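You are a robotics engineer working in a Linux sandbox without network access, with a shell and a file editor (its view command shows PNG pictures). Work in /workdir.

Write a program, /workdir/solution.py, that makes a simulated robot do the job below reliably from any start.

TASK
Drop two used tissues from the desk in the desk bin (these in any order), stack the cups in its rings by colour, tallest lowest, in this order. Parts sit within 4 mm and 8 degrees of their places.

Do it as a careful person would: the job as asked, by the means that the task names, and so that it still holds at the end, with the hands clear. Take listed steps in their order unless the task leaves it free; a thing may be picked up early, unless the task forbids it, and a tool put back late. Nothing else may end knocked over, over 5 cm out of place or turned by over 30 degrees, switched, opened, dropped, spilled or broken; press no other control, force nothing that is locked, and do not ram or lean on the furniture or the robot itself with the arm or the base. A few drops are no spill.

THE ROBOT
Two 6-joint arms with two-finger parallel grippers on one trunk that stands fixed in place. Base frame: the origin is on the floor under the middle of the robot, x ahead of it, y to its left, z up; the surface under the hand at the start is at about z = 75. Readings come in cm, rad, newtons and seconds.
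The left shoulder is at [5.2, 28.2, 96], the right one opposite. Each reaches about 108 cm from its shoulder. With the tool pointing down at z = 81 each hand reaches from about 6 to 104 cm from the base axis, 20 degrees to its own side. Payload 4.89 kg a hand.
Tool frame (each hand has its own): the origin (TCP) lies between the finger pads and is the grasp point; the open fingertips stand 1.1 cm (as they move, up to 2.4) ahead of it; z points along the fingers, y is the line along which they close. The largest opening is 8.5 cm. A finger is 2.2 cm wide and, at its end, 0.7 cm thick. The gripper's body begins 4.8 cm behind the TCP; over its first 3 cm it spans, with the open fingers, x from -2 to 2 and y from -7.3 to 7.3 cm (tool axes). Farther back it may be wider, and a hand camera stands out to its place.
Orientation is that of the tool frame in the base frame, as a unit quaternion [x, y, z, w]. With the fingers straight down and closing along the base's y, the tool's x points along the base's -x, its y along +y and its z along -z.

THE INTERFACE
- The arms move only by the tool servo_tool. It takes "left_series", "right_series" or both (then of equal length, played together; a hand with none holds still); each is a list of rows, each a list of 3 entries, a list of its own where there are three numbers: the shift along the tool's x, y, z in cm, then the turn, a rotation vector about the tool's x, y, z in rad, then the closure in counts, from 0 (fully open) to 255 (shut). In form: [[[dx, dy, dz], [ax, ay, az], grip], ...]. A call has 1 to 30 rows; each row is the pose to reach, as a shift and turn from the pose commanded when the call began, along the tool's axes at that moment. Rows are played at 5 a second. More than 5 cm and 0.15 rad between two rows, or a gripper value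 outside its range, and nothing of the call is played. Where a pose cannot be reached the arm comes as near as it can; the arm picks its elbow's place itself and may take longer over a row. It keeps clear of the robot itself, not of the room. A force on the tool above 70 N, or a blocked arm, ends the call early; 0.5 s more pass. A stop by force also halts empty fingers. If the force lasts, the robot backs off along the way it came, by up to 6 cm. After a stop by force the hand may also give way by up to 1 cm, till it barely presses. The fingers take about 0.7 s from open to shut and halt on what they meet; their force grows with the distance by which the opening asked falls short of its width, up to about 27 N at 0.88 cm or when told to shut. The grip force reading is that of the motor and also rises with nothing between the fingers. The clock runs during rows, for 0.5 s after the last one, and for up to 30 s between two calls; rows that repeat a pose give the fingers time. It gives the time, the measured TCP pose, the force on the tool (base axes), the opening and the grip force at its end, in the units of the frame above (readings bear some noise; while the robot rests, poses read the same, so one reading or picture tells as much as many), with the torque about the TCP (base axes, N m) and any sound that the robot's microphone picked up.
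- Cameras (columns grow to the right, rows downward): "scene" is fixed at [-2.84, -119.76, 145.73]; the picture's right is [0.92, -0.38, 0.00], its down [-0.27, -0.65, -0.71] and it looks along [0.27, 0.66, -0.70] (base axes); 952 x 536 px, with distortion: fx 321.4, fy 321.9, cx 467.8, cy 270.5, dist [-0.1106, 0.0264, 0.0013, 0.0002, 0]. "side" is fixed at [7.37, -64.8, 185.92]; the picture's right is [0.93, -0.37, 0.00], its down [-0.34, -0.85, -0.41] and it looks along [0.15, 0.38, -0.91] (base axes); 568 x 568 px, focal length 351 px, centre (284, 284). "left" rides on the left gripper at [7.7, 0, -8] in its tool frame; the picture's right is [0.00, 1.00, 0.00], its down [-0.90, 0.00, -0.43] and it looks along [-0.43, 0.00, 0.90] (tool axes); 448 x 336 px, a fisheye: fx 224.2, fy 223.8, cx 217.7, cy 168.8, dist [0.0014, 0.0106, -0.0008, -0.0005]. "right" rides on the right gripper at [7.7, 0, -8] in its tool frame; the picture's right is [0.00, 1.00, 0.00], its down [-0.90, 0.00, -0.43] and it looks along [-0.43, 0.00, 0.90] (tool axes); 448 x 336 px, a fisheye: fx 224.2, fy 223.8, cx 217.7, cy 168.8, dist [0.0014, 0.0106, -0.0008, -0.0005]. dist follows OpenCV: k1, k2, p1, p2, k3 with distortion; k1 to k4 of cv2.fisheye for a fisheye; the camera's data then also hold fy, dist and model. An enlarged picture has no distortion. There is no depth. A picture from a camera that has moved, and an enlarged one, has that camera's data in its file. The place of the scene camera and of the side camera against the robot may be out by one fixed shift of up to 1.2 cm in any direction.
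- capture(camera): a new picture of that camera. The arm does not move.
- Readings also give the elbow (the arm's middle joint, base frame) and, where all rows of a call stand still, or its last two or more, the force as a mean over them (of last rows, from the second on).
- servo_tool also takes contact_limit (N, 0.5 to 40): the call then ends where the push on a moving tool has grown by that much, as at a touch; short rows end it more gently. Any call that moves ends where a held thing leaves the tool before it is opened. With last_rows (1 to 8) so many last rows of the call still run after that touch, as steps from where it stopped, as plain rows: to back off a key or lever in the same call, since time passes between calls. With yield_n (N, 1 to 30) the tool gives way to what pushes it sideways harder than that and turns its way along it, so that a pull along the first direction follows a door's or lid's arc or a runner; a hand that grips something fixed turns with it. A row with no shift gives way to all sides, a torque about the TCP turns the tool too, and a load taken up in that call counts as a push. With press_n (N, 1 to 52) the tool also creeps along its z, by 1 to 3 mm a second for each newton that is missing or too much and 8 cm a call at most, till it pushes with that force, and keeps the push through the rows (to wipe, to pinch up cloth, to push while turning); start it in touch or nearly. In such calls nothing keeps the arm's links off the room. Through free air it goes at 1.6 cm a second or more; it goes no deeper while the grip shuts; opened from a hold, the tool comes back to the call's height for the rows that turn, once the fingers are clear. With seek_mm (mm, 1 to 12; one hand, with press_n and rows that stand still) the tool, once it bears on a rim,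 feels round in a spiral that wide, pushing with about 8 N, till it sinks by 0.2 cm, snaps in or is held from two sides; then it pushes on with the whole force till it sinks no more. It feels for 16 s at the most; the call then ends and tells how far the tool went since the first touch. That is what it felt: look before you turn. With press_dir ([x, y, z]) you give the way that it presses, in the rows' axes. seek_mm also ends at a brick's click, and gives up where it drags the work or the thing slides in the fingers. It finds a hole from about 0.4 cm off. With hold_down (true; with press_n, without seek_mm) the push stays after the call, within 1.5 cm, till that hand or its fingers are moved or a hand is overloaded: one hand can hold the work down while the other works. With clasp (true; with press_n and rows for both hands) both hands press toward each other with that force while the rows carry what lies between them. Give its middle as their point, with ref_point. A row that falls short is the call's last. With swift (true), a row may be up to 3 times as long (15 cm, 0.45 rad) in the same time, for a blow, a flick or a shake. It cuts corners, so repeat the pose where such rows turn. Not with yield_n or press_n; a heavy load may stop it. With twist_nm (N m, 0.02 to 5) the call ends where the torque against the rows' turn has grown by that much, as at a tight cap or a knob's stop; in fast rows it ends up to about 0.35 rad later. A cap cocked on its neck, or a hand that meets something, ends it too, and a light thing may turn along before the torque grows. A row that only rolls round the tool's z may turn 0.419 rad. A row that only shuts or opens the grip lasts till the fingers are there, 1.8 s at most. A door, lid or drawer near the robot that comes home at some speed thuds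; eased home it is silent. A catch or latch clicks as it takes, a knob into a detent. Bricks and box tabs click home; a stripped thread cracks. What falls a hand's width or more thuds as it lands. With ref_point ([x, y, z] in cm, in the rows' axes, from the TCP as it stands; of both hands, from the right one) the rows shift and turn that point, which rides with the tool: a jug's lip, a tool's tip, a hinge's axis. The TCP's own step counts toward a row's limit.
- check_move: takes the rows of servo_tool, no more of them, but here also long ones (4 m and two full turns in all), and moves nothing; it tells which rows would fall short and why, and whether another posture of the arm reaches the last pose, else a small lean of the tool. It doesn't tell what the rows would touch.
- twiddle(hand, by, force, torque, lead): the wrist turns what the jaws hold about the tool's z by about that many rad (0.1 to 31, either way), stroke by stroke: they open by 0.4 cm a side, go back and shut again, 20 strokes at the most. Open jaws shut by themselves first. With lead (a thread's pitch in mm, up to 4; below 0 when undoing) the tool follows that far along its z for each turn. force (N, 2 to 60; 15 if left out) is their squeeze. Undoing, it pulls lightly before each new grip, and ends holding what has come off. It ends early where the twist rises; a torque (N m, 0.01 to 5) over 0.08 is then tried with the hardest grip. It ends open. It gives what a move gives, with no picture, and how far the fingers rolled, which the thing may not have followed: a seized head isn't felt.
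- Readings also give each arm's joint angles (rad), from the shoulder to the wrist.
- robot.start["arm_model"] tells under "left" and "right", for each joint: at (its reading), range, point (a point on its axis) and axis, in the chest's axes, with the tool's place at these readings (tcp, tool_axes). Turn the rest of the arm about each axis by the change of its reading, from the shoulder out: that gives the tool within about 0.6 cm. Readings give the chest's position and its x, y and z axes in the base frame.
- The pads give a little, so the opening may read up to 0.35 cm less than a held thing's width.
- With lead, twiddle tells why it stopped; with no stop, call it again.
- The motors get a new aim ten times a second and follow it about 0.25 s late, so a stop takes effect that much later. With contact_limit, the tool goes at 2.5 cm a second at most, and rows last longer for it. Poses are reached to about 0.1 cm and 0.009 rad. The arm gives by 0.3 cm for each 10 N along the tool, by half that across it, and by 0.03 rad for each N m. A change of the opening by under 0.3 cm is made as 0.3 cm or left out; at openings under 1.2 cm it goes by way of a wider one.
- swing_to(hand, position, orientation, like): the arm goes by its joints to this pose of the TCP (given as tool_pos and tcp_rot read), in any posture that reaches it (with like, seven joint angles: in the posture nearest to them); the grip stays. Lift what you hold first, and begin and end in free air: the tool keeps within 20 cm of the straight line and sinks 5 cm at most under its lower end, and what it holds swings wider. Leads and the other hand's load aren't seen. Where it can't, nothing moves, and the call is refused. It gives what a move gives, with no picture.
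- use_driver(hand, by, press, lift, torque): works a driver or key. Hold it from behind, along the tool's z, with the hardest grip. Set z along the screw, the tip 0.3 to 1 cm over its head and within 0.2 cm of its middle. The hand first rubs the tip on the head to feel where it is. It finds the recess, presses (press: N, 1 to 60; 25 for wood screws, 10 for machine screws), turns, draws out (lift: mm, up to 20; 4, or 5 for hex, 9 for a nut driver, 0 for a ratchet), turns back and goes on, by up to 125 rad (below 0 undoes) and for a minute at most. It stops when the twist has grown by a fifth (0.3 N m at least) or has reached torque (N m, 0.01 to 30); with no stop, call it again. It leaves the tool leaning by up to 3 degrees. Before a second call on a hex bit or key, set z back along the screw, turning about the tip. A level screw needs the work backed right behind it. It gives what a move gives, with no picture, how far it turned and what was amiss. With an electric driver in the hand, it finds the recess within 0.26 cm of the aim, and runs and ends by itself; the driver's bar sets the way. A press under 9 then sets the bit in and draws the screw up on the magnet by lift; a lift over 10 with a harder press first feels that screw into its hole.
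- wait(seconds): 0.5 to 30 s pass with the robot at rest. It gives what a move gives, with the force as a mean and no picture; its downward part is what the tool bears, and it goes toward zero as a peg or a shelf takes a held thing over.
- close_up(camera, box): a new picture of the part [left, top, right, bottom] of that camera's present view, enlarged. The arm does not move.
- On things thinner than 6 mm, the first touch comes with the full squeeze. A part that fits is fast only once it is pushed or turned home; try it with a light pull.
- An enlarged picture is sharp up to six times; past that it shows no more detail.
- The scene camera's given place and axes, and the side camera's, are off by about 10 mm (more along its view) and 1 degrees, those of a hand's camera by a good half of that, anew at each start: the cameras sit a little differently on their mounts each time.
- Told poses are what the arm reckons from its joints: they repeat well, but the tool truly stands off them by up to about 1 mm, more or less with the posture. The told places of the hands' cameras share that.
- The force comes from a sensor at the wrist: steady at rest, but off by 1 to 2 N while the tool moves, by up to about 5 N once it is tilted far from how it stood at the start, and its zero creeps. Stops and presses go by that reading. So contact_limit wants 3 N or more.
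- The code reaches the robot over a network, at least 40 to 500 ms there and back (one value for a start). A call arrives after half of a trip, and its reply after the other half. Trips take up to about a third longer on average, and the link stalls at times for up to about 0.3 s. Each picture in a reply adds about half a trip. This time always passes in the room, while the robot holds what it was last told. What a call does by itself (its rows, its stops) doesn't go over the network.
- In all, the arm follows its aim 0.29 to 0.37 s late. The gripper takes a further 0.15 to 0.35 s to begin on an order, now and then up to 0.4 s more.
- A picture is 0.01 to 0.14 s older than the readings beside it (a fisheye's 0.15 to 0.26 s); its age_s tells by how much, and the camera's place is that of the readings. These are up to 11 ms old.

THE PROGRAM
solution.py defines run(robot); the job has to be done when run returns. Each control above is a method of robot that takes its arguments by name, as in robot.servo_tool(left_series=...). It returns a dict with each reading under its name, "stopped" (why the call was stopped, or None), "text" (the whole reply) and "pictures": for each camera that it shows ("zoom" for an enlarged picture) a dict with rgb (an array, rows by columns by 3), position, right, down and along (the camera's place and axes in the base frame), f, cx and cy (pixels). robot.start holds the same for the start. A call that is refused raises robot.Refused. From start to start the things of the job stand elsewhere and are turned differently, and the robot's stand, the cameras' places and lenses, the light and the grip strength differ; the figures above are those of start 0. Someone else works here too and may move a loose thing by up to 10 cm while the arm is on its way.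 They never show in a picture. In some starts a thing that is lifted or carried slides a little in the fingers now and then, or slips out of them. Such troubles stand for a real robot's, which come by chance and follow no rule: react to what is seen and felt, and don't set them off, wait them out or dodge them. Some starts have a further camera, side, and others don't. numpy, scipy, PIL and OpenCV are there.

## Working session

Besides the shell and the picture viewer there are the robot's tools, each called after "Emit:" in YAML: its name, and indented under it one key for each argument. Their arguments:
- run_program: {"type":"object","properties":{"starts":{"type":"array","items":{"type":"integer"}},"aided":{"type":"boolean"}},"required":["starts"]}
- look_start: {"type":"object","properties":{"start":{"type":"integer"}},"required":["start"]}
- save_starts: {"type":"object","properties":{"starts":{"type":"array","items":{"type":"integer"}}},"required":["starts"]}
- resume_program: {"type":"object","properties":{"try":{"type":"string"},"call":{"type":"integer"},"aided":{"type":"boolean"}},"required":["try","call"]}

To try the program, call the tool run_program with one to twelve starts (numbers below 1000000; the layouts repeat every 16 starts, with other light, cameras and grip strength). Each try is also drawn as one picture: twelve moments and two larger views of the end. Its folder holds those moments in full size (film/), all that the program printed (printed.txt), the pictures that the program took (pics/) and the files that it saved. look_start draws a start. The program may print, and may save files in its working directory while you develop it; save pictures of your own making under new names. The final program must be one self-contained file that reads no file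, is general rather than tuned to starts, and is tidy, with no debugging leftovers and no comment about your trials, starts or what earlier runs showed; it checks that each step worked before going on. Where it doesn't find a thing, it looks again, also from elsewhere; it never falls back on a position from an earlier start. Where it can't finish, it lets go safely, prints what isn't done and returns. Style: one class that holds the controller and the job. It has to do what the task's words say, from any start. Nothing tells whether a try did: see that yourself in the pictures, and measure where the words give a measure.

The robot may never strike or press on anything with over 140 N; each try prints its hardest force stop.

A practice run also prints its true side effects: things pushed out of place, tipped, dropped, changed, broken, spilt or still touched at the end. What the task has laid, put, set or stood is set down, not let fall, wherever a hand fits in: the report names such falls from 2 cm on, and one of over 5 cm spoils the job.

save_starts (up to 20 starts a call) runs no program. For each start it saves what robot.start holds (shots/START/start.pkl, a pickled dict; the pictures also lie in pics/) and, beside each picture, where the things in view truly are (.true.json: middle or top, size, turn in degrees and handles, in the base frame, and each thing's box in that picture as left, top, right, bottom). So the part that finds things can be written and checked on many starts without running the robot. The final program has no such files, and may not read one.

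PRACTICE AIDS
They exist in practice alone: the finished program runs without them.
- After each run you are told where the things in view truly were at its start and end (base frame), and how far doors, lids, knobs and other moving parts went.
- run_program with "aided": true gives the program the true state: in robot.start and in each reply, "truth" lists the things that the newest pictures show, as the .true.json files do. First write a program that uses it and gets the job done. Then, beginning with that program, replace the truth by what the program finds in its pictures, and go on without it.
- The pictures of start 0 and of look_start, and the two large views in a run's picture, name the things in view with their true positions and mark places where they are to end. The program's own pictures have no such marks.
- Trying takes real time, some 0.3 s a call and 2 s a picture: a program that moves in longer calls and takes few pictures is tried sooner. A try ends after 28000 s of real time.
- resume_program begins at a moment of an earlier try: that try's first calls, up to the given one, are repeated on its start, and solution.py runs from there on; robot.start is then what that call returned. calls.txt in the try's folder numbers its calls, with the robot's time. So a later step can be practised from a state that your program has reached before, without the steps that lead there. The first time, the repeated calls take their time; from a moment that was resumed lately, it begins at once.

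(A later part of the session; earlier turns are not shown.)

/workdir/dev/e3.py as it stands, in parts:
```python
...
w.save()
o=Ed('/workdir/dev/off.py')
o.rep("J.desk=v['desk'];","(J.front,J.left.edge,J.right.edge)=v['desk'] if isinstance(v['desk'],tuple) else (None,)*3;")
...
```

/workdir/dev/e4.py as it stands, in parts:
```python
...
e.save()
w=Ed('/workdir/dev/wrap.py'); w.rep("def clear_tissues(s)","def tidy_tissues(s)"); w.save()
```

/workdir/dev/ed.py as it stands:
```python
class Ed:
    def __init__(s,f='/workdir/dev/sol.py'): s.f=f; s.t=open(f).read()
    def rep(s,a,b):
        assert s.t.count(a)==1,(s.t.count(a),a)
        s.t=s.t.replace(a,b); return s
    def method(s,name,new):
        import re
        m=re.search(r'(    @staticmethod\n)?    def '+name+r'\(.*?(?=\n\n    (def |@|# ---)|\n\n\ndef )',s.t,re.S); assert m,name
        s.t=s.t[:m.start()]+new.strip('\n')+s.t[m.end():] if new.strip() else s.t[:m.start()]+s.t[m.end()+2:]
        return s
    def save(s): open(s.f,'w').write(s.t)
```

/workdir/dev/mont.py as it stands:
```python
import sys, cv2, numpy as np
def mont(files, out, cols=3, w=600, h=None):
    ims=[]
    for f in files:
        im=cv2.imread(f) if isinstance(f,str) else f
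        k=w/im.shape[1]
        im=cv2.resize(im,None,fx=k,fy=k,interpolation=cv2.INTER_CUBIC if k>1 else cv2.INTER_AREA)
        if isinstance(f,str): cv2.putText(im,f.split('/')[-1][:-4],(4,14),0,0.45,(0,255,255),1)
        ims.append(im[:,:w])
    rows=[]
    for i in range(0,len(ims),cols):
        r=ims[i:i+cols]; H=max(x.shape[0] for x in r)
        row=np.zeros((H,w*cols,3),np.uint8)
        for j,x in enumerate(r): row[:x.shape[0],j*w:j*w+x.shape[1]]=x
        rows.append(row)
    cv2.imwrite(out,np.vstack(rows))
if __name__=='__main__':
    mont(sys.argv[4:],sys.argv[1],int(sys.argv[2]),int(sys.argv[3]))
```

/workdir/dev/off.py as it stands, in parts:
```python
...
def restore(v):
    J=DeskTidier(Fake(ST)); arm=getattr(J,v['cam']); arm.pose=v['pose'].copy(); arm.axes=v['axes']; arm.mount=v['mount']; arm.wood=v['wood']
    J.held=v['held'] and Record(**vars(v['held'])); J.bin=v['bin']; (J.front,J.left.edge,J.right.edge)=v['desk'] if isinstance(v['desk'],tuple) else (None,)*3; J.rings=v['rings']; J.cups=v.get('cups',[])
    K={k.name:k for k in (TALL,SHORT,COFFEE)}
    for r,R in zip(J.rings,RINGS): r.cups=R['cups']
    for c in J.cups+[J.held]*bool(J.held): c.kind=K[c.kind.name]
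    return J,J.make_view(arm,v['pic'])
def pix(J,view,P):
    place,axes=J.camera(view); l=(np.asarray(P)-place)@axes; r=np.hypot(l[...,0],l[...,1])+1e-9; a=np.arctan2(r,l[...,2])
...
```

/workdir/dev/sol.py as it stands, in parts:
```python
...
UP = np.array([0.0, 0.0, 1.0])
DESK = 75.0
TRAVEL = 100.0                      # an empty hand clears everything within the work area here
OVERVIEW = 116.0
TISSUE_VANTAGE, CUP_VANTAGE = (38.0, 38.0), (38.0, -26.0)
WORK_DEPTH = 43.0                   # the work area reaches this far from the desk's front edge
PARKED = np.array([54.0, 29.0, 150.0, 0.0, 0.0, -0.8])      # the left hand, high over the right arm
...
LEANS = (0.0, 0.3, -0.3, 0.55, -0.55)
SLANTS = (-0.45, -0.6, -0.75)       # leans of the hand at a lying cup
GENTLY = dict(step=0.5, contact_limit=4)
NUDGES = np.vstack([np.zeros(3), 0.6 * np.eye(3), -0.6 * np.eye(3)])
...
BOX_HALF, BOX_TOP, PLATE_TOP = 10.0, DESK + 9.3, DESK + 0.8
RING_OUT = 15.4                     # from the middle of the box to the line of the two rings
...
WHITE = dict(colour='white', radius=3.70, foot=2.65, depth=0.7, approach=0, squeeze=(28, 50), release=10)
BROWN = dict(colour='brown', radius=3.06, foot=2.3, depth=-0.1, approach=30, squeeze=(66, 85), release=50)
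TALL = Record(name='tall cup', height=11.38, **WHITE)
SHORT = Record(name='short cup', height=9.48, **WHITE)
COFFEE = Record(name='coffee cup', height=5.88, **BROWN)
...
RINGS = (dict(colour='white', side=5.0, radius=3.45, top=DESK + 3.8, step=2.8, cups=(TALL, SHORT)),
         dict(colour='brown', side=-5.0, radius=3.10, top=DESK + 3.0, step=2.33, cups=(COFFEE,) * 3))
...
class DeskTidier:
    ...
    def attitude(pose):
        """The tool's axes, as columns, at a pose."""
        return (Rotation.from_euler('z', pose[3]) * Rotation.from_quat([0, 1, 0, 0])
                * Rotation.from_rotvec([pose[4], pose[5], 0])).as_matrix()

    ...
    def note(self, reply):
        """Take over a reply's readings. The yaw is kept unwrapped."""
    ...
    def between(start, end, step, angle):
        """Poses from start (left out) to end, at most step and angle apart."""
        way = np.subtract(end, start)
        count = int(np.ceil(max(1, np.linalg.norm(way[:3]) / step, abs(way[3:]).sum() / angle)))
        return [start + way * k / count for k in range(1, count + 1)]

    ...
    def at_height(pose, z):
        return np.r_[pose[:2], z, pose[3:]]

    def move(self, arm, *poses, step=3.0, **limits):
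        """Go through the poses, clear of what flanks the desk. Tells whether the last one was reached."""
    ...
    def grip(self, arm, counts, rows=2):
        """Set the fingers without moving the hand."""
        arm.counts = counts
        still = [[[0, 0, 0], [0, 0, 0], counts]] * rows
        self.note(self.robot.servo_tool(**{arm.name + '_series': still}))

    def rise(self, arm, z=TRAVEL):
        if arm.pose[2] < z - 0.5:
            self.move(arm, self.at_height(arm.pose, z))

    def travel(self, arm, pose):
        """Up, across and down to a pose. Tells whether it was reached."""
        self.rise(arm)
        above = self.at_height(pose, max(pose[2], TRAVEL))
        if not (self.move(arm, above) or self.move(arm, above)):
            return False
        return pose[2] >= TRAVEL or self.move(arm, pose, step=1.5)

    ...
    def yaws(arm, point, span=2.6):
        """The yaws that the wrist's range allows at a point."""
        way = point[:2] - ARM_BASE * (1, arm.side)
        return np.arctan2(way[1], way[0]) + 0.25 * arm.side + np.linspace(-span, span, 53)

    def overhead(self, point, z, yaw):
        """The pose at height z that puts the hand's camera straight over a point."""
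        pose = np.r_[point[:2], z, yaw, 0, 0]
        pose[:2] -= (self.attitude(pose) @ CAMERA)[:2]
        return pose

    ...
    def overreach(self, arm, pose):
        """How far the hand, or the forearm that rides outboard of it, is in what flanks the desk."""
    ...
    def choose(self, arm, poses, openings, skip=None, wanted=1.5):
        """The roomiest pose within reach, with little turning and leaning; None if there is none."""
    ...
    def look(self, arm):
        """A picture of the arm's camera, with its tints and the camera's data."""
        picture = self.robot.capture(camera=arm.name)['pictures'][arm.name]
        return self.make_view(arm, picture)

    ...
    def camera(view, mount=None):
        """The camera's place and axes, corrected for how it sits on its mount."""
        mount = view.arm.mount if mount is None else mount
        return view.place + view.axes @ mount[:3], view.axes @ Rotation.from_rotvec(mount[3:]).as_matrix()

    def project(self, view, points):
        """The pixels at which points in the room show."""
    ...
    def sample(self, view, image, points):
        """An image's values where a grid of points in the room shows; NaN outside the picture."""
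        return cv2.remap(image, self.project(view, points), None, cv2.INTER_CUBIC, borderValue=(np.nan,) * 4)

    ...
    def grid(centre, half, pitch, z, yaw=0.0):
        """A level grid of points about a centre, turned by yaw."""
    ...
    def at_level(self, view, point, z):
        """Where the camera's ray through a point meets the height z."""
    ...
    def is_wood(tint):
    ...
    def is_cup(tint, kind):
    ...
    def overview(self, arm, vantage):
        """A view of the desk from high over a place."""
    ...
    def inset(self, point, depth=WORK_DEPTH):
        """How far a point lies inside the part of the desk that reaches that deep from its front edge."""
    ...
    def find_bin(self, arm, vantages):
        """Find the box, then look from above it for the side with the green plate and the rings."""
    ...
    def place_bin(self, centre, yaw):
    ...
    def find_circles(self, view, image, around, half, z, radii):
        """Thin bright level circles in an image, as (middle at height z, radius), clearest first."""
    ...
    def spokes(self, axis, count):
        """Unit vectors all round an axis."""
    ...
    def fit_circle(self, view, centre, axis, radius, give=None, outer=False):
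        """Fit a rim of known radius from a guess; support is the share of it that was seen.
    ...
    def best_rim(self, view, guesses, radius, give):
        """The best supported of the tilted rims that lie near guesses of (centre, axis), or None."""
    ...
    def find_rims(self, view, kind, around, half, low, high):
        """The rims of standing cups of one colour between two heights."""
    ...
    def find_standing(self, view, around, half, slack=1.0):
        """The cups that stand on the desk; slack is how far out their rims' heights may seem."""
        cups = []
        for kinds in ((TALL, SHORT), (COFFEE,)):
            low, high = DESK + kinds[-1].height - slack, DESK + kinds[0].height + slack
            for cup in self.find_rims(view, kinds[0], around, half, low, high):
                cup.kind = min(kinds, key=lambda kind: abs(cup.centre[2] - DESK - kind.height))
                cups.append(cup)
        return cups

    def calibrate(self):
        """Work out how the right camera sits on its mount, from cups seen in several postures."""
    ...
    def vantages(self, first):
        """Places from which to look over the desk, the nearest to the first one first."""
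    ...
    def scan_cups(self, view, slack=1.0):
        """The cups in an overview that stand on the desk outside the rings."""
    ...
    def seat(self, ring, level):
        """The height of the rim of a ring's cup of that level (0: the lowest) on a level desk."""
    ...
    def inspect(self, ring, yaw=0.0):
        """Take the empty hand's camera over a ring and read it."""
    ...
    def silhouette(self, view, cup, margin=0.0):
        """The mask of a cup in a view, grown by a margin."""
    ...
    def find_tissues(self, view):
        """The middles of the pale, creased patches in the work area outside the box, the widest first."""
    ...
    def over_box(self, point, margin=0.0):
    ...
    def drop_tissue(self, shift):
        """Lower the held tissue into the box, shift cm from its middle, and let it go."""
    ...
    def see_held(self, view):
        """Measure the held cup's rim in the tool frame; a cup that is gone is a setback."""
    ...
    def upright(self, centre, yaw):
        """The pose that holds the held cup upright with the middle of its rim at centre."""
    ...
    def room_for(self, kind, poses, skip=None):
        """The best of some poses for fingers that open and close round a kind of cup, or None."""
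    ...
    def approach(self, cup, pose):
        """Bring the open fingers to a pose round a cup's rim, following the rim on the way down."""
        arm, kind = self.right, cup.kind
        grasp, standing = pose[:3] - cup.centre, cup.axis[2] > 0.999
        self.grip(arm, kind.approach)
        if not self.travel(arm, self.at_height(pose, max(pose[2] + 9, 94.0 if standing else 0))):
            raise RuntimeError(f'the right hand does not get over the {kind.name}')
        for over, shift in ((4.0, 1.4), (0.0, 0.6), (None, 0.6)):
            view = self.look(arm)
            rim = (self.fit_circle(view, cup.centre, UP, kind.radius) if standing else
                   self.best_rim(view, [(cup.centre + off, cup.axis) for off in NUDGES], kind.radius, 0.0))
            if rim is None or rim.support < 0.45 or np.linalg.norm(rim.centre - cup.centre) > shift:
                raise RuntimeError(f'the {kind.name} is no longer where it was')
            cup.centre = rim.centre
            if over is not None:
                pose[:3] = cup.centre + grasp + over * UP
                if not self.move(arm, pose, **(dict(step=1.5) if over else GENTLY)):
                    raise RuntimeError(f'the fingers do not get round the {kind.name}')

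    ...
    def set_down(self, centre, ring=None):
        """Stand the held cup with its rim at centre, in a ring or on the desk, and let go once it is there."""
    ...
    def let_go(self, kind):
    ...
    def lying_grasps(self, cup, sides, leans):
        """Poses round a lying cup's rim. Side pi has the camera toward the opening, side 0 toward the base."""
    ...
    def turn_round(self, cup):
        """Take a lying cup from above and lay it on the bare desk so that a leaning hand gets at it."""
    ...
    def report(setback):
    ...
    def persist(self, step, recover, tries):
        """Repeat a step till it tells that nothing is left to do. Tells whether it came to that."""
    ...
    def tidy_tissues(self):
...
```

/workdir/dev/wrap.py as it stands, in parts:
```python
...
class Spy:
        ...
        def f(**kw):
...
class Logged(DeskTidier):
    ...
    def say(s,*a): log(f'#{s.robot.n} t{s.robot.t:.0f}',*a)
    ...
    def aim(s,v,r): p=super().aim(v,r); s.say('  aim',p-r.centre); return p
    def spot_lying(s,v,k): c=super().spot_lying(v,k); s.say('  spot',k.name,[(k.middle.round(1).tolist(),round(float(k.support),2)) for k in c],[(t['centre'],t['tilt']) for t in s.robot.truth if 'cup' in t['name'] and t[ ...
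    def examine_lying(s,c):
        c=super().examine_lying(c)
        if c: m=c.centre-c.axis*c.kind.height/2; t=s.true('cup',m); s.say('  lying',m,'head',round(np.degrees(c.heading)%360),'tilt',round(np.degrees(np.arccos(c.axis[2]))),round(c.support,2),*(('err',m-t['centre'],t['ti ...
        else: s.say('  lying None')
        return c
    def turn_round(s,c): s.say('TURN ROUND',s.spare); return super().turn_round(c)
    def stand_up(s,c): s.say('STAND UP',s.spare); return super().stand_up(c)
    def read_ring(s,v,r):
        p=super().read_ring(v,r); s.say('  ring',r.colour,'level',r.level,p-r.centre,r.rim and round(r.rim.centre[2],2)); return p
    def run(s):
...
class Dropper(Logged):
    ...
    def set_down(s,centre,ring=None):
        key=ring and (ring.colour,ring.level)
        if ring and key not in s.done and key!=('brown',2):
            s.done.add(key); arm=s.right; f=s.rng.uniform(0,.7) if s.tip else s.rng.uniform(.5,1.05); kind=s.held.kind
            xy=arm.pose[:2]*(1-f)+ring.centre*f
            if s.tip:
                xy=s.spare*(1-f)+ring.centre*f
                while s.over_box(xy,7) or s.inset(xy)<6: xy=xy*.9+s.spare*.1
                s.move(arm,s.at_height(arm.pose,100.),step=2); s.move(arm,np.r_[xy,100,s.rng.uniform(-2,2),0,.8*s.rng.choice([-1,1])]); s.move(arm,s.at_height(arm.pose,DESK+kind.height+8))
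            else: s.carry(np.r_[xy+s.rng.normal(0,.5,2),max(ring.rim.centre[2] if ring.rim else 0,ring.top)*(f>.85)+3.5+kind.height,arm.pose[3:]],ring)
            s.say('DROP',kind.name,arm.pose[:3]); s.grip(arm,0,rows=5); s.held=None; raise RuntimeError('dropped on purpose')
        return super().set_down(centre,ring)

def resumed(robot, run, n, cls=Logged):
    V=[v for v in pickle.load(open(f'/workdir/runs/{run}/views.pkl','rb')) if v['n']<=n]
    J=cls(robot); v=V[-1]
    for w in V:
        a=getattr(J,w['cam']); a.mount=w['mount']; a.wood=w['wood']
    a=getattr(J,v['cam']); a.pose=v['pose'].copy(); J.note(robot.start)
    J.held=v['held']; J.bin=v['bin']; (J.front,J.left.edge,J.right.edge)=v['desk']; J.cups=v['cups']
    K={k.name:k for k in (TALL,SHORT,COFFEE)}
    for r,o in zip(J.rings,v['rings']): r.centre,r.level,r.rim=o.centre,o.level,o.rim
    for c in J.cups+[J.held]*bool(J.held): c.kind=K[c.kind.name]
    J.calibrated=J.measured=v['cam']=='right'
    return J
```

```bash
cd /workdir; cp dev/sol.py dev/sol_015.py; python3 - <<'E'
import sys; sys.path.insert(0,'/workdir/dev')
from ed import Ed
e=Ed()
e.rep('from scipy.spatial.transform import Rotation','from scipy.sparse.csgraph import dijkstra\nfrom scipy.spatial.distance import cdist\nfrom scipy.spatial.transform import Rotation')
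e.rep('SLANTS = (-0.45, -0.6, -0.75)       # leans of the hand at a lying cup\n','SLANTS = np.linspace(-0.75, 0.75, 11)       # leans of the hand at a fallen cup\n')
e.rep('step=2.8,','step=2.6,').rep('step=2.33,','step=2.25,')
e.rep("Record(centre=None, level=0, rim=None, **ring)","Record(centre=None, rims=[], twists=0, **ring)")
e.rep("        self.calibrated = self.measured = False\n","        self.calibrated = self.measured = self.checked = False\n")
# ---- motion
e.rep('''            pose = pose.copy()
            while self.overreach(arm, pose) > 0:
                pose[1] -= 0.25 * arm.side
            path += self.between(path[-1], pose, step + 0.3, 0.13)
''','''            path += self.between(path[-1], self.inboard(arm, pose), step + 0.3, 0.13)
''')
e.rep('''    @staticmethod
    def outline(opening):''','''    def inboard(self, arm, pose):
        """A pose, shifted sideways till it is clear of what flanks the desk."""
        pose = pose.copy()
        while self.overreach(arm, pose) > 0:
            pose[1] -= 0.25 * arm.side
        return pose

    @staticmethod
    def outline(opening):''')
e.rep('''            if ring.rim is None or ring is skip:
                posts.append([*ring.centre, ring.radius, ring.top])
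            else:
                posts.append([*ring.centre, ring.cups[0].radius + 0.1, ring.rim.centre[2] + 0.15])
''','''            if ring.rims and ring is not skip:
                posts.append([*ring.centre, ring.cups[0].radius + 0.1, ring.rims[-1][2] + 0.15])
            else:
                posts.append([*ring.centre, ring.radius, ring.top])
''')
e.method('clearance','''
    @staticmethod
    def beside(points, posts):
        """The level gap between each point and each post."""
        return cdist(points[:, :2], posts[:, :2]) - posts[:, 2]

    def clearance(self, pose, outline, posts):
        """The least gap between the hand at a pose and the posts or the desk."""
        points = pose[:3] + outline @ self.attitude(pose).T
        points = points[points[:, 2] < max(posts[:, 3].max(), pose[2]) + 3]
        gaps = np.maximum(self.beside(points, posts), points[:, 2:] - posts[:, 3])
        return gaps.min() if points[:, 2].min() > DESK + 0.2 else -1.0

    def headroom(self, pose, outline, posts):
        """The height at which an outline in the tool frame passes safely over the posts and the desk."""
        points = self.at_height(pose, 0)[:3] + outline @ self.attitude(pose).T
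        ground = np.where(self.beside(points, posts) < 1.3, posts[:, 3], DESK + 0.5).max(1)
        return (ground + 1.8 - points[:, 2]).max()

    def route(self, start, goal, posts):
        """Poses 1.25 cm apart from start to goal, over the bare desk where there is a way round things."""
        nodes = self.grid((self.front + 23, self.right.edge + 55), (17.5, 45), 2.5, DESK).reshape(-1, 3)
        nodes = np.vstack([start[:3], goal[:3], nodes])[:, :2]
        risk = np.interp(self.beside(nodes, posts).min(1), (2.5, 7.5), (9, 1))
        risk += [10 * self.over_box(node) + np.interp(self.inset(node), (3, 8), (10, 0)) for node in nodes]
        spans = cdist(nodes, nodes) + 1e-3
        graph = np.where(spans < 6, spans, 30 * spans) * (risk[:, None] + risk)
        onward, chain = dijkstra(graph, indices=1, return_predecessors=True)[1], [0]
        while chain[-1] != 1:
            chain.append(onward[chain[-1]])
        along = np.r_[0, np.cumsum(spans[chain[:-1], chain[1:]])]
        count = 2 + int(max(along[-1] / 1.25, abs(goal - start)[3:].sum() / 0.06))
        poses = np.linspace(start, goal, count)
        for k in (0, 1):
            poses[:, k] = np.interp(np.linspace(0, along[-1], count), along, nodes[chain, k])
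        return poses
''')
# ---- rings
e.method('read_ring','''
    def read_ring(self, view, ring):
        """From a view from above a ring, tell where it is, and note the rim of the top cup in it."""
        level = len(ring.rims)
        rims = self.find_rims(view, ring.cups[0], ring.centre, 2.5, self.seat(ring, 0) - 1.0,
                              self.seat(ring, level) + 3.5)
        if rims:
            top = max((rim.centre for rim in rims), key=lambda centre: centre[2])
            under = max(round((top[2] - self.seat(ring, 0) - 0.25) / ring.step), 0)
            ring.rims = ring.rims[:min(under, len(ring.cups) - 1)] + [top]
            return top[:2]
        for middle, _ in self.find_circles(view, view.rgb[..., 0].copy(), ring.centre, 2.5, ring.top,
                                           ring.radius - np.array([0.4, 0.3, 0.2, 0.1])):
            edge = self.fit_circle(view, middle, UP, ring.radius, outer=True)
            if edge and edge.support > 0.5 and abs(edge.centre[2] - ring.top) < 1.8:
                ring.rims = []
                return self.at_level(view, edge.centre, ring.top)[:2]
        raise RuntimeError(f'the {ring.colour} ring is not to be seen')

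    def place_for(self, ring, level):
        """Where the rim of a ring's cup of that level belongs."""
        return ring.rims[level - 1] + ring.step * UP if level else np.r_[ring.centre, self.seat(ring, 0)]

    def sits_well(self, ring, slack):
        """Whether a ring's top cup is in line with what holds it, and at most slack too high."""
        if not ring.rims:
            return True
        miss = ring.rims[-1] - self.place_for(ring, len(ring.rims) - 1)
        return np.linalg.norm(miss[:2]) < 0.45 and miss[2] < (slack if ring.rims[1:] else 0.9)
''')
e.method('measure_bin','''
    def measure_bin(self):
        """Find the bin and read its rings, which give its exact place unless it is where it was."""
        known = self.bin
        self.find_bin(self.right, self.vantages(known.centre if known else (42, 5)))
        if self.measured and (np.linalg.norm(self.bin.centre - known.centre) < 0.9
                              and np.cos(self.bin.yaw - known.yaw) > np.cos(0.05)):
            self.place_bin(known.centre, known.yaw)
            for ring in self.rings:
                with suppress(RuntimeError):
                    self.inspect(ring)
            return
        self.measured = False
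        white, brown = (self.inspect(ring) for ring in self.rings)
        line = white - brown
        if abs(np.linalg.norm(line) - (self.rings[0].side - self.rings[1].side)) > 0.6:
            raise RuntimeError('the two rings were not seen at their distance')
        yaw = np.arctan2(-line[0], line[1])
        self.place_bin((white + brown) / 2 - RING_OUT * np.array([np.cos(yaw), np.sin(yaw)]), yaw)
        for ring in self.rings:
            ring.rims = [np.r_[ring.rims[-1][:2], rim[2]] for rim in ring.rims]
        self.measured = True
''')
e.rep('''            if max(green) > 0.12:
                self.place_bin(box.centre, yaws[np.argmax(green)])
                return
''','''            if max(green) > 0.12 or self.bin:
                likely = green if max(green) > 0.12 else np.cos(yaws - self.bin.yaw)
                self.place_bin(box.centre, yaws[np.argmax(likely)])
                return
''')
# ---- fallen cups
e.method('stray_colour','''
    def stray_colour(self, view, kind):
        """Where a view has the colour of a kind of cup; faint off the desk and on known cups and rings."""
        image = cv2.morphologyEx(self.is_cup(view.tint, kind).astype(np.float32), cv2.MORPH_CLOSE,
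                                 np.ones((5, 5)))
        corners = np.r_[self.front, self.right.edge, DESK] + DESK_SIZE * np.array([(0, 0, 0), (1, 0, 0),
                                                                                   (1, 1, 0), (0, 1, 0)])
        border = np.vstack([np.linspace(a, b, 30) for a, b in zip(corners, np.roll(corners, 1, 0))])
        image *= cv2.fillPoly(np.full_like(image, 0.4), [self.project(view, border).astype(np.int32)], 1.0)
        stacks = [Record(centre=np.r_[ring.centre, top], axis=UP,
                         kind=Record(radius=ring.radius, foot=ring.radius, height=top - PLATE_TOP))
                  for ring in self.rings for top in [ring.rims[-1][2] if ring.rims else ring.top]]
        for cup in self.cups + stacks:
            image[self.silhouette(view, cup, 0.3) > 0] *= 0.4
        return image
''')
e.rep("DESK = 75.0\n","DESK, DESK_SIZE = 75.0, np.array([60.0, 120.0, 0.0])\n")
e.method('fit_lying','''
    def fit_fallen(self, sights, kind, middle, headings, tilt=None):
        """Fit a cup's outline to (view, colour image) pairs: lying on the desk, or from a tilt, in any pose."""
        flat = np.arctan2(kind.height, kind.radius + 0.1 - kind.foot)

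        def unpack(x):
            heading, slant, lift = x[2] / 5, *((flat, 0) if tilt is None else (x[3] / 5, abs(x[4])))
            sin, cos = abs(np.sin(slant)), np.cos(slant)
            heading += np.pi * (slant < 0)
            axis = np.array([sin * np.cos(heading), sin * np.sin(heading), cos])
            z = max(kind.foot * sin + kind.height / 2 * cos, (kind.radius + 0.1) * sin - kind.height / 2 * cos)
            return Record(kind=kind, axis=axis, centre=np.r_[x[:2], DESK + z + lift] + axis * kind.height / 2,
                          middle=x[:2], heading=heading)

        def cost(x):
            cup, contrast = unpack(x), 0.0
            for view, image in sights:
                inner, outer = (self.silhouette(view, cup, margin) for margin in (0.05, 1.0))
                contrast += cv2.mean(image, inner)[0] - cv2.mean(image, outer - inner)[0]
            return 0.01 * abs(x[4:]).sum() - contrast / len(sights)

        fits = []
        for heading in headings:
            x = np.r_[middle, 5 * heading, [] if tilt is None else [5 * tilt, 0]]
            for size in (1.5, 0.5):
                simplex = x + np.vstack([0 * x, size * np.eye(len(x))])
                x = minimize(cost, x, method='Nelder-Mead',
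                             options=dict(initial_simplex=simplex, xatol=size / 10, fatol=0.01)).x
            fits.append(Record(support=-cost(x), **vars(unpack(x))))
        return max(fits, key=lambda fit: fit.support)
''')
e.method('spot_lying','''
    def spot_fallen(self, view, kind):
        """What looks like a fallen cup of a kind in an overview, the likeliest first."""
        image = self.stray_colour(view, kind)
        points = self.grid(view.arm.pose, (30, 34), 0.5, DESK + 3)
        flat = np.nan_to_num(self.sample(view, image, points))
        blob = cv2.GaussianBlur(flat, (0, 0), 3.5) - cv2.GaussianBlur(flat, (0, 0), 10)
        peaks = (blob == cv2.dilate(blob, np.ones((15, 15)))) & (blob > 0.22)
        spots = [point for point in points[peaks][np.argsort(-blob[peaks])]
                 if self.inset(point, WORK_DEPTH + 8) > -2
                 and (kind is COFFEE or not self.over_box(self.at_level(view, point, BOX_TOP), -1.0))]
        cups = [self.fit_fallen([(view, image)], kind, spot[:2], QUARTERS) for spot in spots[:4]]
        return sorted((cup for cup in cups if cup.support > 0.45), key=lambda cup: -cup.support)
''')
e.method('examine_lying','''
    def examine(self, cup):
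        """Look at what may be a fallen cup from two places close above it, and note it if it is one."""
        views = []
        for shift in ((-6.0, 12.0), (0.0, 0.0)):
            over = np.maximum(cup.middle + shift, (26.0, -np.inf))
            self.travel(self.right, self.overhead(over, TRAVEL + 2, 0.0))
            views.append(self.look(self.right))
            self.note_standing(views[-1])
        if cup.kind in self.missing():
            self.cups += filter(None, [self.measure_fallen(views, cup)])

    def measure_fallen(self, views, cup):
        """The pose that best explains the views of a cup, flat on the desk if in doubt; or None."""
        sights = [(view, self.stray_colour(view, cup.kind)) for view in views]
        lying, *others = (self.fit_fallen(sights, cup.kind, cup.middle, cup.heading + QUARTERS, tilt)
                          for tilt in (None, 1.3, 0.6))
        best = max([lying, *others], key=lambda fit: fit.support + 0.05 * (fit is lying))
        return best if best.support > 0.66 else None
''')
e.rep("NUDGES = ","QUARTERS = np.arange(4) * np.pi / 2\nNUDGES = ")
e.rep("yaws = box.yaw + np.arange(4) * np.pi / 2","yaws = box.yaw + QUARTERS")
e.method('bare_spot','''
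    def bare_spot(self, view):
        """The roomiest patch of bare desk that the right hand reaches with ease, or None."""
        points = self.grid((max(self.front + 25, 49), self.right.edge + 33), (10, 22), 0.5, DESK)
        wood = self.is_wood(self.sample(view, view.tint, points)).astype(np.uint8)
        points = points[cv2.erode(cv2.medianBlur(wood, 3), np.ones((13, 13))) > 0][::5]
        room = [min(gap, self.inset(point) + 2, 4 - self.overreach(self.right, np.r_[point, 0, 0, 0]))
                for point, gap in zip(points, self.beside(points, self.posts()).min(1))]
        return points[np.argmax(room), :2] if room else None
''')
# ---- tissues
e.rep('''            poses = [np.r_[spot, DESK + 2.6, yaw, 0, lean] for lean in LEANS[:3] for yaw in self.yaws(arm, spot)]
            pose = self.choose(arm, poses, (8.5, 4.0), wanted=3.0)
            if pose is None or not self.travel(arm, self.at_height(pose, 96.0)):
''','''            pose = self.pinch_pose(spot)
            if not self.travel(arm, self.at_height(pose, 96.0)):
''')
e.rep('''                raise RuntimeError('there is no room to take a tissue')
            near''','''                raise RuntimeError('the left hand does not get over a tissue')
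            near''')
e.rep('''    def pick_tissue(self, spot):''','''    def pinch_pose(self, spot):
        """The lowest pose with room to pinch at a spot: on the desk, on a ring or on the box's wall."""
        for ground in (DESK, RINGS[0]['top'], BOX_TOP + 0.3):
            poses = [np.r_[spot, ground + 2.6 + 0.7 * abs(lean), yaw, 0, lean]
                     for lean in LEANS[:3] for yaw in self.yaws(self.left, spot)]
            pose = self.choose(self.left, poses, (8.5, 4.0), wanted=3.0)
            if pose is not None:
                return pose
        raise RuntimeError('there is no room to take a tissue')

    def pick_tissue(self, spot):''')
e.rep("self.move(arm, self.at_height(pose, BOX_TOP + 3.5), step=2.0)","self.move(arm, self.at_height(pose, max(BOX_TOP, pose[2]) + 3.5), step=2.0)")
e.method('clear_tissue','''
    def clear_tissue(self):
        """Drop one more tissue in the bin. Tells whether none was left on the desk."""
        arm = self.left
        if not self.checked:
            self.find_bin(arm, TISSUE_VANTAGES)
            self.checked = True
        for vantage in TISSUE_VANTAGES[:1 if self.dropped >= 2 else None]:
            tissues = self.find_tissues(self.overview(arm, vantage))
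            if tissues:
                self.pick_tissue(tissues[self.setbacks // 2 % len(tissues)])
                self.drop_tissue(1.5 if self.dropped else -1.5)
                self.dropped += 1
                return False
        return True
''')
e.rep("TISSUE_VANTAGE, CUP_VANTAGE = (38.0, 38.0), (38.0, -26.0)","TISSUE_VANTAGES, CUP_VANTAGE = ((38.0, 38.0), (42.0, 18.0), (52.0, 8.0), (52.0, 34.0)), (38.0, -26.0)")
e.method('free_left','''
    def free_left(self):
        """After a setback: lift the open hand clear."""
        self.grip(self.left, 0, rows=4)
        self.rise(self.left)
''')
e.rep("        self.knocks = 0\n","        self.knocks = self.setbacks = 0\n")
# ---- cups
e.method('carry','''
    def carry(self, goal, skip=None):
        """Take the held cup to a pose or above it, low over the desk and just clear of what stands there."""
        arm, held, posts = self.right, self.held, self.posts(skip)
        for _ in range(6):
            outline = np.vstack([self.outline(arm.opening)] + [
                held.centre - down * held.axis + held.kind.radius * self.spokes(held.axis, 16)
                for down in (0, held.kind.height)])
            path = np.array([self.inboard(arm, pose) for pose in self.route(arm.pose, goal, posts)])
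            least = np.array([self.headroom(pose, outline, posts) for pose in path])
            least[[0, -1]] = np.maximum(least[[0, -1]], (arm.pose[2], goal[2]))
            steps = np.arange(len(path))
            path[:, 2] = (least - 2.0 * (abs(steps[:, None] - steps).clip(1) - 1)).max(1)
            arrived = self.move(arm, *path[:-1:2], path[-1])
            view = self.look(arm)
            self.see_held(view)
            if arrived:
                return view
        raise RuntimeError('the right hand does not get to where the cup should go')
''')
e.rep('''    def take(self, cup, spot):
        """Close gently on the cup between the fingers; spot is where it may be stood on the desk.
''','''    def close_on(self, kind):
        """Close gently on a cup, and wait till the fingers have come to rest on its springy rim."""
        arm, openings = self.right, []
        for counts in kind.squeeze:
            self.grip(arm, counts)
        for _ in range(10):
            openings.append(arm.opening)
            if len(openings) >= 3 and np.ptp(openings[-3:]) < 0.12:
                return
            self.note(self.robot.wait(seconds=0.5))
        raise RuntimeError(f'the fingers do not come to rest on the {kind.name}')

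    def take(self, cup, home):
        """Take hold of the cup between the fingers; home is where it may be stood on the desk.
''')
e.rep('''        for counts in kind.squeeze:
            self.grip(arm, counts)
        self.cups = [other''','''        self.close_on(kind)
        self.cups = [other''')
e.rep("home=np.r_[spot, DESK + kind.height])","home=home)")
e.method('aim','''
    def aim(self, view, ring):
        """Where a ring, or the top cup in it, shows past the held cup."""
        z, radius = (ring.rims[-1][2], ring.cups[0].radius) if ring.rims else (ring.top, ring.radius)
        edge = self.fit_circle(view, np.r_[ring.centre, z], UP, radius, outer=not ring.rims)
        if edge and edge.support > 0.3 and abs(edge.centre[2] - z) < 1.8:
            spot = self.at_level(view, edge.centre, z)[:2]
            if np.linalg.norm(spot - ring.centre) < 0.8:
                return spot
        raise RuntimeError(f'the {ring.colour} ring is not as it was')
''')
e.rep("hover = max(ring.rim.centre[2] if ring.rim else 0, ring.top) + 3.5 if ring else DESK + 2.5","hover = (ring.rims[-1][2] if ring.rims else ring.top) + 3.5 if ring else DESK + 2.3")
e.rep("and miss[2] < 1.0\n","and miss[2] < 1.2\n")
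e.method('stack','''
    def pose_over(self, cup, skip):
        """The best pose for the fingers round the rim of a standing cup."""
        point = cup.centre - cup.kind.depth * UP
        pose = self.room_for(cup.kind, [np.r_[point, yaw, 0, lean] for lean in LEANS
                                        for yaw in self.yaws(self.right, point)], skip)
        if pose is None:
            raise RuntimeError(f'there is no room to take the {cup.kind.name}')
        return pose

    def stack(self, cup, ring):
        """Take a standing cup and put it in a ring, or push it lightly into the top cup there."""
        level = len(ring.rims)
        self.approach(cup, self.pose_over(cup, cup))
        self.take(cup, cup.centre[:2])
        self.set_down(self.place_for(ring, level) - (PUSH if level else -0.1) * UP, ring)
        self.inspect(ring, self.right.pose[3])
        if len(ring.rims) != level + 1:
            raise RuntimeError(f'the {cup.kind.name} did not stay in its ring')

    def reseat(self, ring):
        """Ease out a top cup that sits high or askew, turn it a little and push it home again."""
        arm, level = self.right, len(ring.rims) - 1
        cup = Record(kind=ring.cups[level], centre=ring.rims[-1], axis=UP)
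        place, twist = self.place_for(ring, level), 0.2
        ring.twists += 1
        self.approach(cup, self.pose_over(cup, ring) - (0, 0, 0, twist / 2, 0, 0))
        self.take(cup, None)
        self.move(arm, self.at_height(arm.pose, arm.pose[2] + 1.3),
                  self.upright(self.at_height(place, cup.centre[2] + 1.3), arm.pose[3] + twist), step=0.5)
        self.see_held(self.look(arm))
        self.move(arm, self.upright(place - PUSH * UP, arm.pose[3]), **GENTLY)
        self.let_go(cup.kind)
        self.inspect(ring, arm.pose[3])
''')
e.rep("QUARTERS = ","PUSH = 0.25                         # how far past its seat a cup is aimed, so that it beds in\nQUARTERS = ")
e.method('stand_up','''
    def stand_up(self, cup):
        """Take a fallen cup with the hand leaning toward its opening, and stand it on the bare desk."""
        arm = self.right
        if self.spare is None:
            raise RuntimeError('there is no bare spot on the desk')
        sides = np.arange(0, 6.2, np.pi if cup.axis[2] < 0.98 else np.pi / 12)
        poses = self.lying_grasps(cup, sides, SLANTS)
        facing = [cup.axis @ self.attitude(pose) for pose in poses]
        pose = self.room_for(cup.kind, [pose for pose, (x, _, z) in zip(poses, facing)
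                                        if -0.3 < np.arctan2(x, -z) < 1.06], cup)
        if pose is None:
            return self.turn_round(cup)
        self.approach(cup, pose)
        self.take(cup, self.spare)
        self.move(arm, self.at_height(arm.pose, max(TRAVEL - 2, arm.pose[2] + 9)), step=1.5)
        self.move(arm, self.upright(arm.pose[:3], arm.pose[3]))
        self.see_held(self.look(arm))
        self.set_down(np.r_[self.spare, DESK + cup.kind.height])
''')
e.rep('''        if pose is None:
            raise RuntimeError(f'there is no room to take the fallen {kind.name}')
''','''        if pose is None:
            return self.roll_free(cup)
''')
e.rep("slants += self.lying_grasps(laid, [np.pi], SLANTS[-1:])","slants += self.lying_grasps(laid, [np.pi], SLANTS[:1])")
e.rep('''        for counts in kind.squeeze:
            self.grip(arm, counts)
        clear =''','''        self.close_on(kind)
        clear =''')
e.rep('''    def missing(self):''','''    def roll_free(self, cup):
        """Roll a fallen cup that the fingers do not get round away from what hems it in."""
        arm, kind, posts = self.right, cup.kind, self.posts(cup)
        middle, radius = cup.centre - cup.axis * kind.height / 2, (kind.radius + kind.foot) / 2
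        across = np.array([-np.sin(cup.heading), np.cos(cup.heading), 0])
        way = max((across, -across), key=lambda way: min(
            self.beside(np.array([middle, cup.centre]) + 6 * way, posts).min(), self.inset(middle + 6 * way) - 3))
        for behind in (radius + 1.6, radius, radius - 1.4):
            point = middle - behind * way + (radius / 2 + 2.4) * UP
            pose = self.choose(arm, [np.r_[point, yaw, 0, 0] for yaw in self.yaws(arm, point)], (0.0,), cup)
            if pose is not None:
                self.grip(arm, 255)
                if self.travel(arm, self.at_height(pose, pose[2] + radius + 3)):
                    self.move(arm, pose, **GENTLY)
                    self.move(arm, arm.pose + np.r_[(behind - radius + 2.5) * way, 0, 0, 0], **GENTLY)
                self.rise(arm)
                return self.grip(arm, 0)
        raise RuntimeError(f'there is no room to get at the fallen {kind.name}')

    def missing(self):''')
e.rep("ring.cups[ring.level:]]","ring.cups[len(ring.rims):]]")
e.method('survey_cups','''
    def note_standing(self, view):
        self.cups += [cup for cup in self.scan_cups(view)
                      if all(np.linalg.norm((cup.centre - other.centre)[:2]) > 4 for other in self.cups)]

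    def survey_cups(self):
        """Look from one place after another till all cups are accounted for."""
        self.cups, views, examined = [], [], []
        for vantage in self.vantages(CUP_VANTAGE):
            views.append(self.overview(self.right, vantage))
            self.note_standing(views[-1])
            kinds = {kind.colour: kind for kind in reversed(self.missing())}.values()
            for cup in [cup for kind in kinds for cup in self.spot_fallen(views[-1], kind)]:
                if cup.kind in self.missing() and all(np.linalg.norm(cup.middle - p) > 3 for p in examined):
                    examined.append(cup.middle)
                    self.examine(cup)
            if not self.missing():
                break
        self.spare = self.bare_spot(views[0])
''')
e.method('fill','''
    def fill(self, ring, slack):
        """Do the next thing toward a full, well seated stack in a ring. Tells whether none was left to do."""
        if not self.calibrated:
            self.calibrate()
        if not (self.measured and self.checked):
            self.measure_bin()
            self.checked = True
        if not self.sits_well(ring, slack) and ring.twists < 2 * len(ring.cups):
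            self.reseat(ring)
        elif len(ring.rims) < len(ring.cups):
            self.survey_cups()
            kind = ring.cups[len(ring.rims)]
            cups = [cup for cup in self.cups if cup.kind is kind]
            if not cups:
                raise RuntimeError(f'no {kind.name} is to be seen')
            cup = min(cups, key=lambda cup: (cup.axis[2], np.linalg.norm(cup.centre[:2] - self.bin.centre)))
            self.stack(cup, ring) if cup.axis is UP else self.stand_up(cup)
        else:
            return True
        return False
''')
e.rep("cup.axis[2] > 0.999\n","cup.axis is UP\n")
e.method('free_right','''
    def free_right(self):
        """After a setback: stand a held cup on the desk and lift the open hand clear."""
        arm = self.right
        if self.held is not None and self.held.home is not None:
            with suppress(RuntimeError):
                self.set_down(np.r_[self.held.home, DESK + self.held.kind.height])
        self.held = None
        self.grip(arm, BROWN['approach'] if arm.counts > WHITE['squeeze'][-1] else 0, rows=4)
        self.rise(arm)
''')
e.rep('''                self.report(setback)
''','''                self.report(setback)
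                self.setbacks, self.checked = self.setbacks + 1, False
''')
e.method('run','''
    def stack_cups(self):
        """Fill the rings in turn, then look at both again and mend what has shifted meanwhile."""
        for slack in (0.18, 0.33):
            self.checked = False
            for ring in self.rings:
                self.persist(lambda: self.fill(ring, slack), self.free_right, 3 * len(ring.cups) + 6)

    def run(self):
        undone = [] if self.tidy_tissues() else ['the tissues are not both known to be in the bin']
        self.persist(lambda: self.travel(self.left, PARKED), self.free_left, 2)
        self.stack_cups()
        for ring in self.rings:
            if len(ring.rims) < len(ring.cups):
                undone.append(f'the {ring.colour} ring holds {len(ring.rims)} of its {len(ring.cups)} cups')
            elif not self.sits_well(ring, 0.4):
                undone.append(f'the top {ring.colour} cup is not fully seated')
        with suppress(RuntimeError, self.robot.Refused):
            self.rise(self.right, OVERVIEW)
        print('Not done: ' + '; '.join(undone) + '.' if undone else 'Done.')
''')
e.save()
E
grep -n "\.rim\b\|\.level\|_lying" dev/sol.py
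```

```text
(no output)
```

```bash
cd /workdir; python3 - <<'E'
import sys; sys.path.insert(0,'/workdir/dev')
from ed import Ed
e=Ed()
e.rep('''            under = max(round((top[2] - self.seat(ring, 0) - 0.25) / ring.step), 0)
            ring.rims = ring.rims[:min(under, len(ring.cups) - 1)] + [top]
''','''            ring.rims = [rim for rim in ring.rims[:len(ring.cups) - 1] if rim[2] < top[2] - 1.2] + [top]
''')
e.rep('''        level = len(ring.rims)
        rims = self.find_rims(view, ring.cups[0], ring.centre, 2.5, self.seat(ring, 0) - 1.0,
                              self.seat(ring, level) + 3.5)
''','''        rims = self.find_rims(view, ring.cups[0], ring.centre, 2.5, self.seat(ring, 0) - 1.0,
                              self.seat(ring, len(ring.rims)) + 3.5)
''')
e.rep("grasp, standing = pose[:3] - cup.centre, cup.axis is UP\n","grasp = pose[:3] - cup.centre\n")
e.rep("max(pose[2] + 9, 94.0 if standing else 0)","max(pose[2] + 9, 0 if cup.fallen else 94.0)")
e.rep('''            rim = (self.fit_circle(view, cup.centre, UP, kind.radius) if standing else
                   self.best_rim(view, [(cup.centre + off, cup.axis) for off in NUDGES], kind.radius, 0.0))
''','''            rim = (self.best_rim(view, [(cup.centre + off, cup.axis) for off in NUDGES], kind.radius, 0.0)
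                   if cup.fallen else self.fit_circle(view, cup.centre, UP, kind.radius))
''')
e.rep("self.stack(cup, ring) if cup.axis is UP else self.stand_up(cup)","if cup.fallen:\n                self.stand_up(cup)\n            else:\n                self.stack(cup, ring)")
e.rep("key=lambda cup: (cup.axis[2], np","key=lambda cup: (not cup.fallen, np")
e.rep("centre=ring.rims[-1], axis=UP)","centre=ring.rims[-1], axis=UP, fallen=False)")
e.rep("middle=x[:2], heading=heading)","middle=x[:2], heading=heading, fallen=True)")
e.rep('''                cups.append(cup)
        return cups''','''                cup.fallen = False
                cups.append(cup)
        return cups''')
e.save()
w=Ed('/workdir/dev/wrap.py')
import re
w.rep("def spot_lying(s,v,k): c=super().spot_lying(v,k)","def spot_fallen(s,v,k): c=super().spot_fallen(v,k)")
w.rep('''    def examine_lying(s,c):
        c=super().examine_lying(c)
''','''    def measure_fallen(s,v,c):
        c=super().measure_fallen(v,c)
''')
w.rep("'level',r.level,p-r.centre,r.rim and round(r.rim.centre[2],2))","'level',len(r.rims),p-r.centre,r.rims and round(r.rims[-1][2],2))")
w.rep("    def stand_up(s,c)","    def reseat(s,r): s.say('RESEAT',r.colour,r.rims[-1]-s.place_for(r,len(r.rims)-1)); return super().reseat(r)\n    def roll_free(s,c): s.say('ROLL FREE'); return super().roll_free(c)\n    def stand_up(s,c)")
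w.rep("key=ring and (ring.colour,ring.level)","key=ring and (ring.colour,len(ring.rims))")
w.rep("ring.rim.centre[2] if ring.rim else 0","ring.rims[-1][2] if ring.rims else 0")
w.rep("r.centre,r.level,r.rim=o.centre,o.level,o.rim","r.centre,r.rims=o.centre,o.rims")
w.rep("J.calibrated=J.measured=v","J.calibrated=J.measured=J.checked=v")
w.save()
o=Ed('/workdir/dev/off.py')
o.rep("    for r,R in zip(J.rings,RINGS): r.cups=R['cups']\n","    for r,R in zip(J.rings,RINGS):\n        r.cups=R['cups']\n        if not hasattr(r,'rims'): r.rims=[r.rim.centre] if r.rim else []\n")
o.save()
E
cd dev; cat > t3.py <<'E'
from off import *
import sys
for run in sys.argv[1:]:
    V=views(run); seen=set()
    for a,b in zip(V,V[1:]):
        if a['by']==b['by'] and a['by'][0] in('examine_lying','examine') and b['n']-a['n']<=3:
            T=[t for t in b['truth'] if 'cup' in t['name'] and t.get('tilt',0)>10]
            J,vb=restore(b); mid=J.camera(vb)[0][:2]
            if not T: continue
            t=T[0]; key=(tuple(t['centre']),tuple(np.round(mid/6)))
            if key in seen: continue
            seen.add(key)
            kind=TALL if 'tall' in t['name'] else SHORT if 'short' in t['name'] else COFFEE
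            Ja,va=restore(a); va.arm=vb.arm
            t0=time.time(); sights=[(v,J.stray_colour(v,kind)) for v in (va,vb)]
            F=[J.fit_fallen(sights,kind,mid,QUARTERS,tl) for tl in (None,1.3,.6)]
            print(run[-7:],b['n'],kind.name[:5],t['tilt'],'d',round(np.linalg.norm(mid-t['centre'][:2])),*[f"| {f.support:.2f} {np.degrees(np.arccos(f.axis[2])):.0f} {np.degrees(f.heading)%360:.0f} {np.round(f.centre-f.axis*kind.height/2-t['centre'],1)}" for f in F],round(time.time()-t0))
E
python3 t3.py 013_start1 013_start6 014_start1 014_start6 015_start28 | cut -c1-190
```

```text
Traceback (most recent call last):
  File "/workdir/dev/t3.py", line 15, in <module>
    t0=time.time(); sights=[(v,J.stray_colour(v,kind)) for v in (va,vb)]
                               ~~~~~~~~~~~~~~^^^^^^^^
  File "/workdir/dev/sol.py", line 714, in stray_colour
    corners = np.r_[self.front, self.right.edge, DESK] + DESK_SIZE * np.array([(0, 0, 0), (1, 0, 0),
              ~~~~~~~~~~~~~~~~~~~~~~~~~~~~~~~~~~~~~~~~~^~~~~~~~~~~~~~~~~~~~~~~~~~~~~~~~~~~~~~~~~~~~~
TypeError: unsupported operand type(s) for +: 'NoneType' and 'float'
```

```bash
cd /workdir/dev; python3 t3.py 014_start1 014_start6 015_start28 | cut -c1-190 | head -40
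```

```text
_start1 58 tall  85 d 0 | 0.90 84 260 [0.1 0.  0.1] | 0.91 88 260 [0.1 0.2 0.5] | 0.88 74 259 [0.  0.1 1. ] 1
_start1 151 short 84 d 1 | 0.74 83 97 [0.1 0.2 0.1] | 0.75 79 98 [0.  0.2 0.5] | 0.70 53 98 [ 0.1 -0.4  1.9] 1
_start6 60 tall  33 d 34 | 0.07 84 285 [29.8 12.5 -3. ] | 0.34 30 91 [38.6 13.2  0.1] | 0.51 33 259 [38.1 15.9  0. ] 1
_start6 66 tall  33 d 2 | 0.40 84 182 [-1.2  0.  -3. ] | 0.41 91 183 [-0.9  0.1 -2.3] | 0.57 33 195 [-0.1 -0.   0.4] 1
_start6 69 tall  33 d 39 | 0.38 84 277 [39.1 15.6 -3. ] | 0.25 48 240 [29.7 29.5 -0. ] | 0.28 38 263 [28.4 29.  -0.1] 1
_start6 71 tall  33 d 40 | 0.44 84 85 [39.2 14.2 -3. ] | 0.48 99 280 [39.  16.5 -1.5] | 0.47 23 285 [39.  16.   0.1] 1
_start6 77 tall  33 d 37 | 0.27 84 286 [ 35.2 -10.4  -3. ] | 0.27 83 289 [ 35.  -10.4  -2.8] | 0.28 0 195 [34.9 -9.2 -0.5] 1
_start6 84 tall  33 d 46 | 0.47 84 265 [ 2.3 46.6 -3. ] | 0.54 106 261 [ 1.2 47.7  0.7] | 0.51 39 4 [-1.7 44.8 -0.1] 1
_start6 90 tall  33 d 44 | 0.56 84 92 [ 2.9 46.7 -3. ] | 0.47 86 218 [ 2.4 44.1 -2.7] | 0.52 22 265 [ 3.7 46.1  0.1] 1
_start6 152 tall  33 d 40 | 0.51 84 148 [22.4 36.  -3. ] | 0.53 33 267 [21.4 39.6  0.1] | 0.53 29 269 [21.4 39.4  0.1] 1
_start6 158 tall  33 d 4 | 0.39 84 244 [ 0.7 -2.  -3. ] | 0.39 84 244 [ 0.6 -2.1 -2.9] | 0.52 33 197 [-0.1 -0.   0.4] 1
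_start6 221 tall  33 d 47 | 0.47 84 98 [ 2.6 46.8 -3. ] | 0.58 109 262 [ 2.1 47.5  0.3] | 0.59 53 260 [ 1.8 47.6  0.7] 1
_start6 224 tall  33 d 44 | 0.52 84 244 [ 2.8 45.7 -3. ] | 0.55 116 344 [-0.  44.7  1.3] | 0.51 48 26 [ 0.1 47.9 -0.2] 1
_start6 248 tall  33 d 43 | 0.01 84 276 [ 36.2 -17.8  -3. ] | 0.01 84 278 [ 35.5 -19.1  -3. ] | 0.01 32 122 [ 36.6 -19.8   0. ] 6
_start6 393 tall  33 d 49 | 0.46 84 353 [ 0.1 43.6 -3. ] | 0.48 66 354 [-0.3 44.1 -1.5] | 0.30 39 79 [-7.  49.   0.6] 1
_start6 404 tall  33 d 39 | 0.52 84 276 [39.1 17.  -3. ] | 0.53 49 269 [38.3 18.8  0.4] | 0.50 17 273 [38.2 17.8  0.2] 1
_start6 535 tall  33 d 41 | 0.47 84 336 [19.4 37.5 -3. ] | 0.63 32 244 [20.7 40.   0.9] | 0.55 19 140 [20.8 36.8  0.1] 1
_start6 595 tall  33 d 48 | 0.47 84 354 [-0.2 43.5 -3. ] | 0.46 116 170 [-0.1 44.  -0.3] | 0.30 36 77 [-7.  49.1  0.2] 1
start28 280 coffe 83 d 0 | 0.70 82 109 [ 0.  -0.2  0.1] | 0.71 84 110 [ 0.  -0.2  0.2] | 0.64 38 112 [-0.1 -0.3  1.1] 1
```

```bash
cd /workdir/dev; python3 - <<'E'
from ed import Ed
e=Ed('/workdir/dev/t3.py')
e.rep('''            print(run[-7:]''','''            for f in F:
                f.rim=[r for r in (J.best_rim(v,[(f.centre+o,f.axis) for o in NUDGES],kind.radius,0.0) for v in (va,vb)) if r]
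            print(run[-7:]''')
e.rep("{np.round(f.centre-f.axis*kind.height/2-t['centre'],1)}","{[(round(float(r.support),2),round(np.degrees(np.arccos(r.axis[2]))),np.round(r.centre-f.centre,1).tolist()) for r in f.rim]}")
e.save()
E
python3 t3.py 014_start1 014_start6 015_start28 | cut -c1-230 | head -40
```

```text
_start1 58 tall  85 d 0 | 0.90 84 260 [] | 0.91 88 260 [] | 0.88 74 259 [] 1
_start1 151 short 84 d 1 | 0.74 83 97 [] | 0.75 79 98 [] | 0.70 53 98 [] 1
_start6 60 tall  33 d 34 | 0.07 84 285 [] | 0.34 30 91 [] | 0.51 33 259 [] 1
_start6 66 tall  33 d 2 | 0.40 84 182 [] | 0.41 91 183 [] | 0.57 33 195 [(0.99, 33, [0.1, -0.1, -0.4]), (0.99, 33, [0.2, -0.1, -0.4])] 1
_start6 69 tall  33 d 39 | 0.38 84 277 [] | 0.25 48 240 [] | 0.28 38 263 [] 1
_start6 71 tall  33 d 40 | 0.44 84 85 [] | 0.48 99 280 [] | 0.47 23 285 [] 1
_start6 77 tall  33 d 37 | 0.27 84 286 [] | 0.27 83 289 [] | 0.28 0 195 [] 1
_start6 84 tall  33 d 46 | 0.47 84 265 [] | 0.54 106 261 [] | 0.51 39 4 [] 1
_start6 90 tall  33 d 44 | 0.56 84 92 [] | 0.47 86 218 [] | 0.52 22 265 [] 1
_start6 152 tall  33 d 40 | 0.51 84 148 [] | 0.53 33 267 [] | 0.53 29 269 [] 1
_start6 158 tall  33 d 4 | 0.39 84 244 [] | 0.39 84 244 [] | 0.52 33 197 [(0.97, 33, [0.1, -0.0, -0.5]), (0.99, 33, [0.1, -0.0, -0.4])] 1
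_start6 221 tall  33 d 47 | 0.47 84 98 [] | 0.58 109 262 [] | 0.59 53 260 [] 1
_start6 224 tall  33 d 44 | 0.52 84 244 [] | 0.55 116 344 [] | 0.51 48 26 [] 1
_start6 248 tall  33 d 43 | 0.01 84 276 [] | 0.01 84 278 [] | 0.01 32 122 [] 6
_start6 393 tall  33 d 49 | 0.46 84 353 [] | 0.48 66 354 [] | 0.30 39 79 [] 1
_start6 404 tall  33 d 39 | 0.52 84 276 [] | 0.53 49 269 [] | 0.50 17 273 [] 1
_start6 535 tall  33 d 41 | 0.47 84 336 [] | 0.63 32 244 [] | 0.55 19 140 [] 1
_start6 595 tall  33 d 48 | 0.47 84 354 [] | 0.46 116 170 [] | 0.30 36 77 [] 1
start28 280 coffe 83 d 0 | 0.70 82 109 [] | 0.71 84 110 [] | 0.64 38 112 [] 1
```

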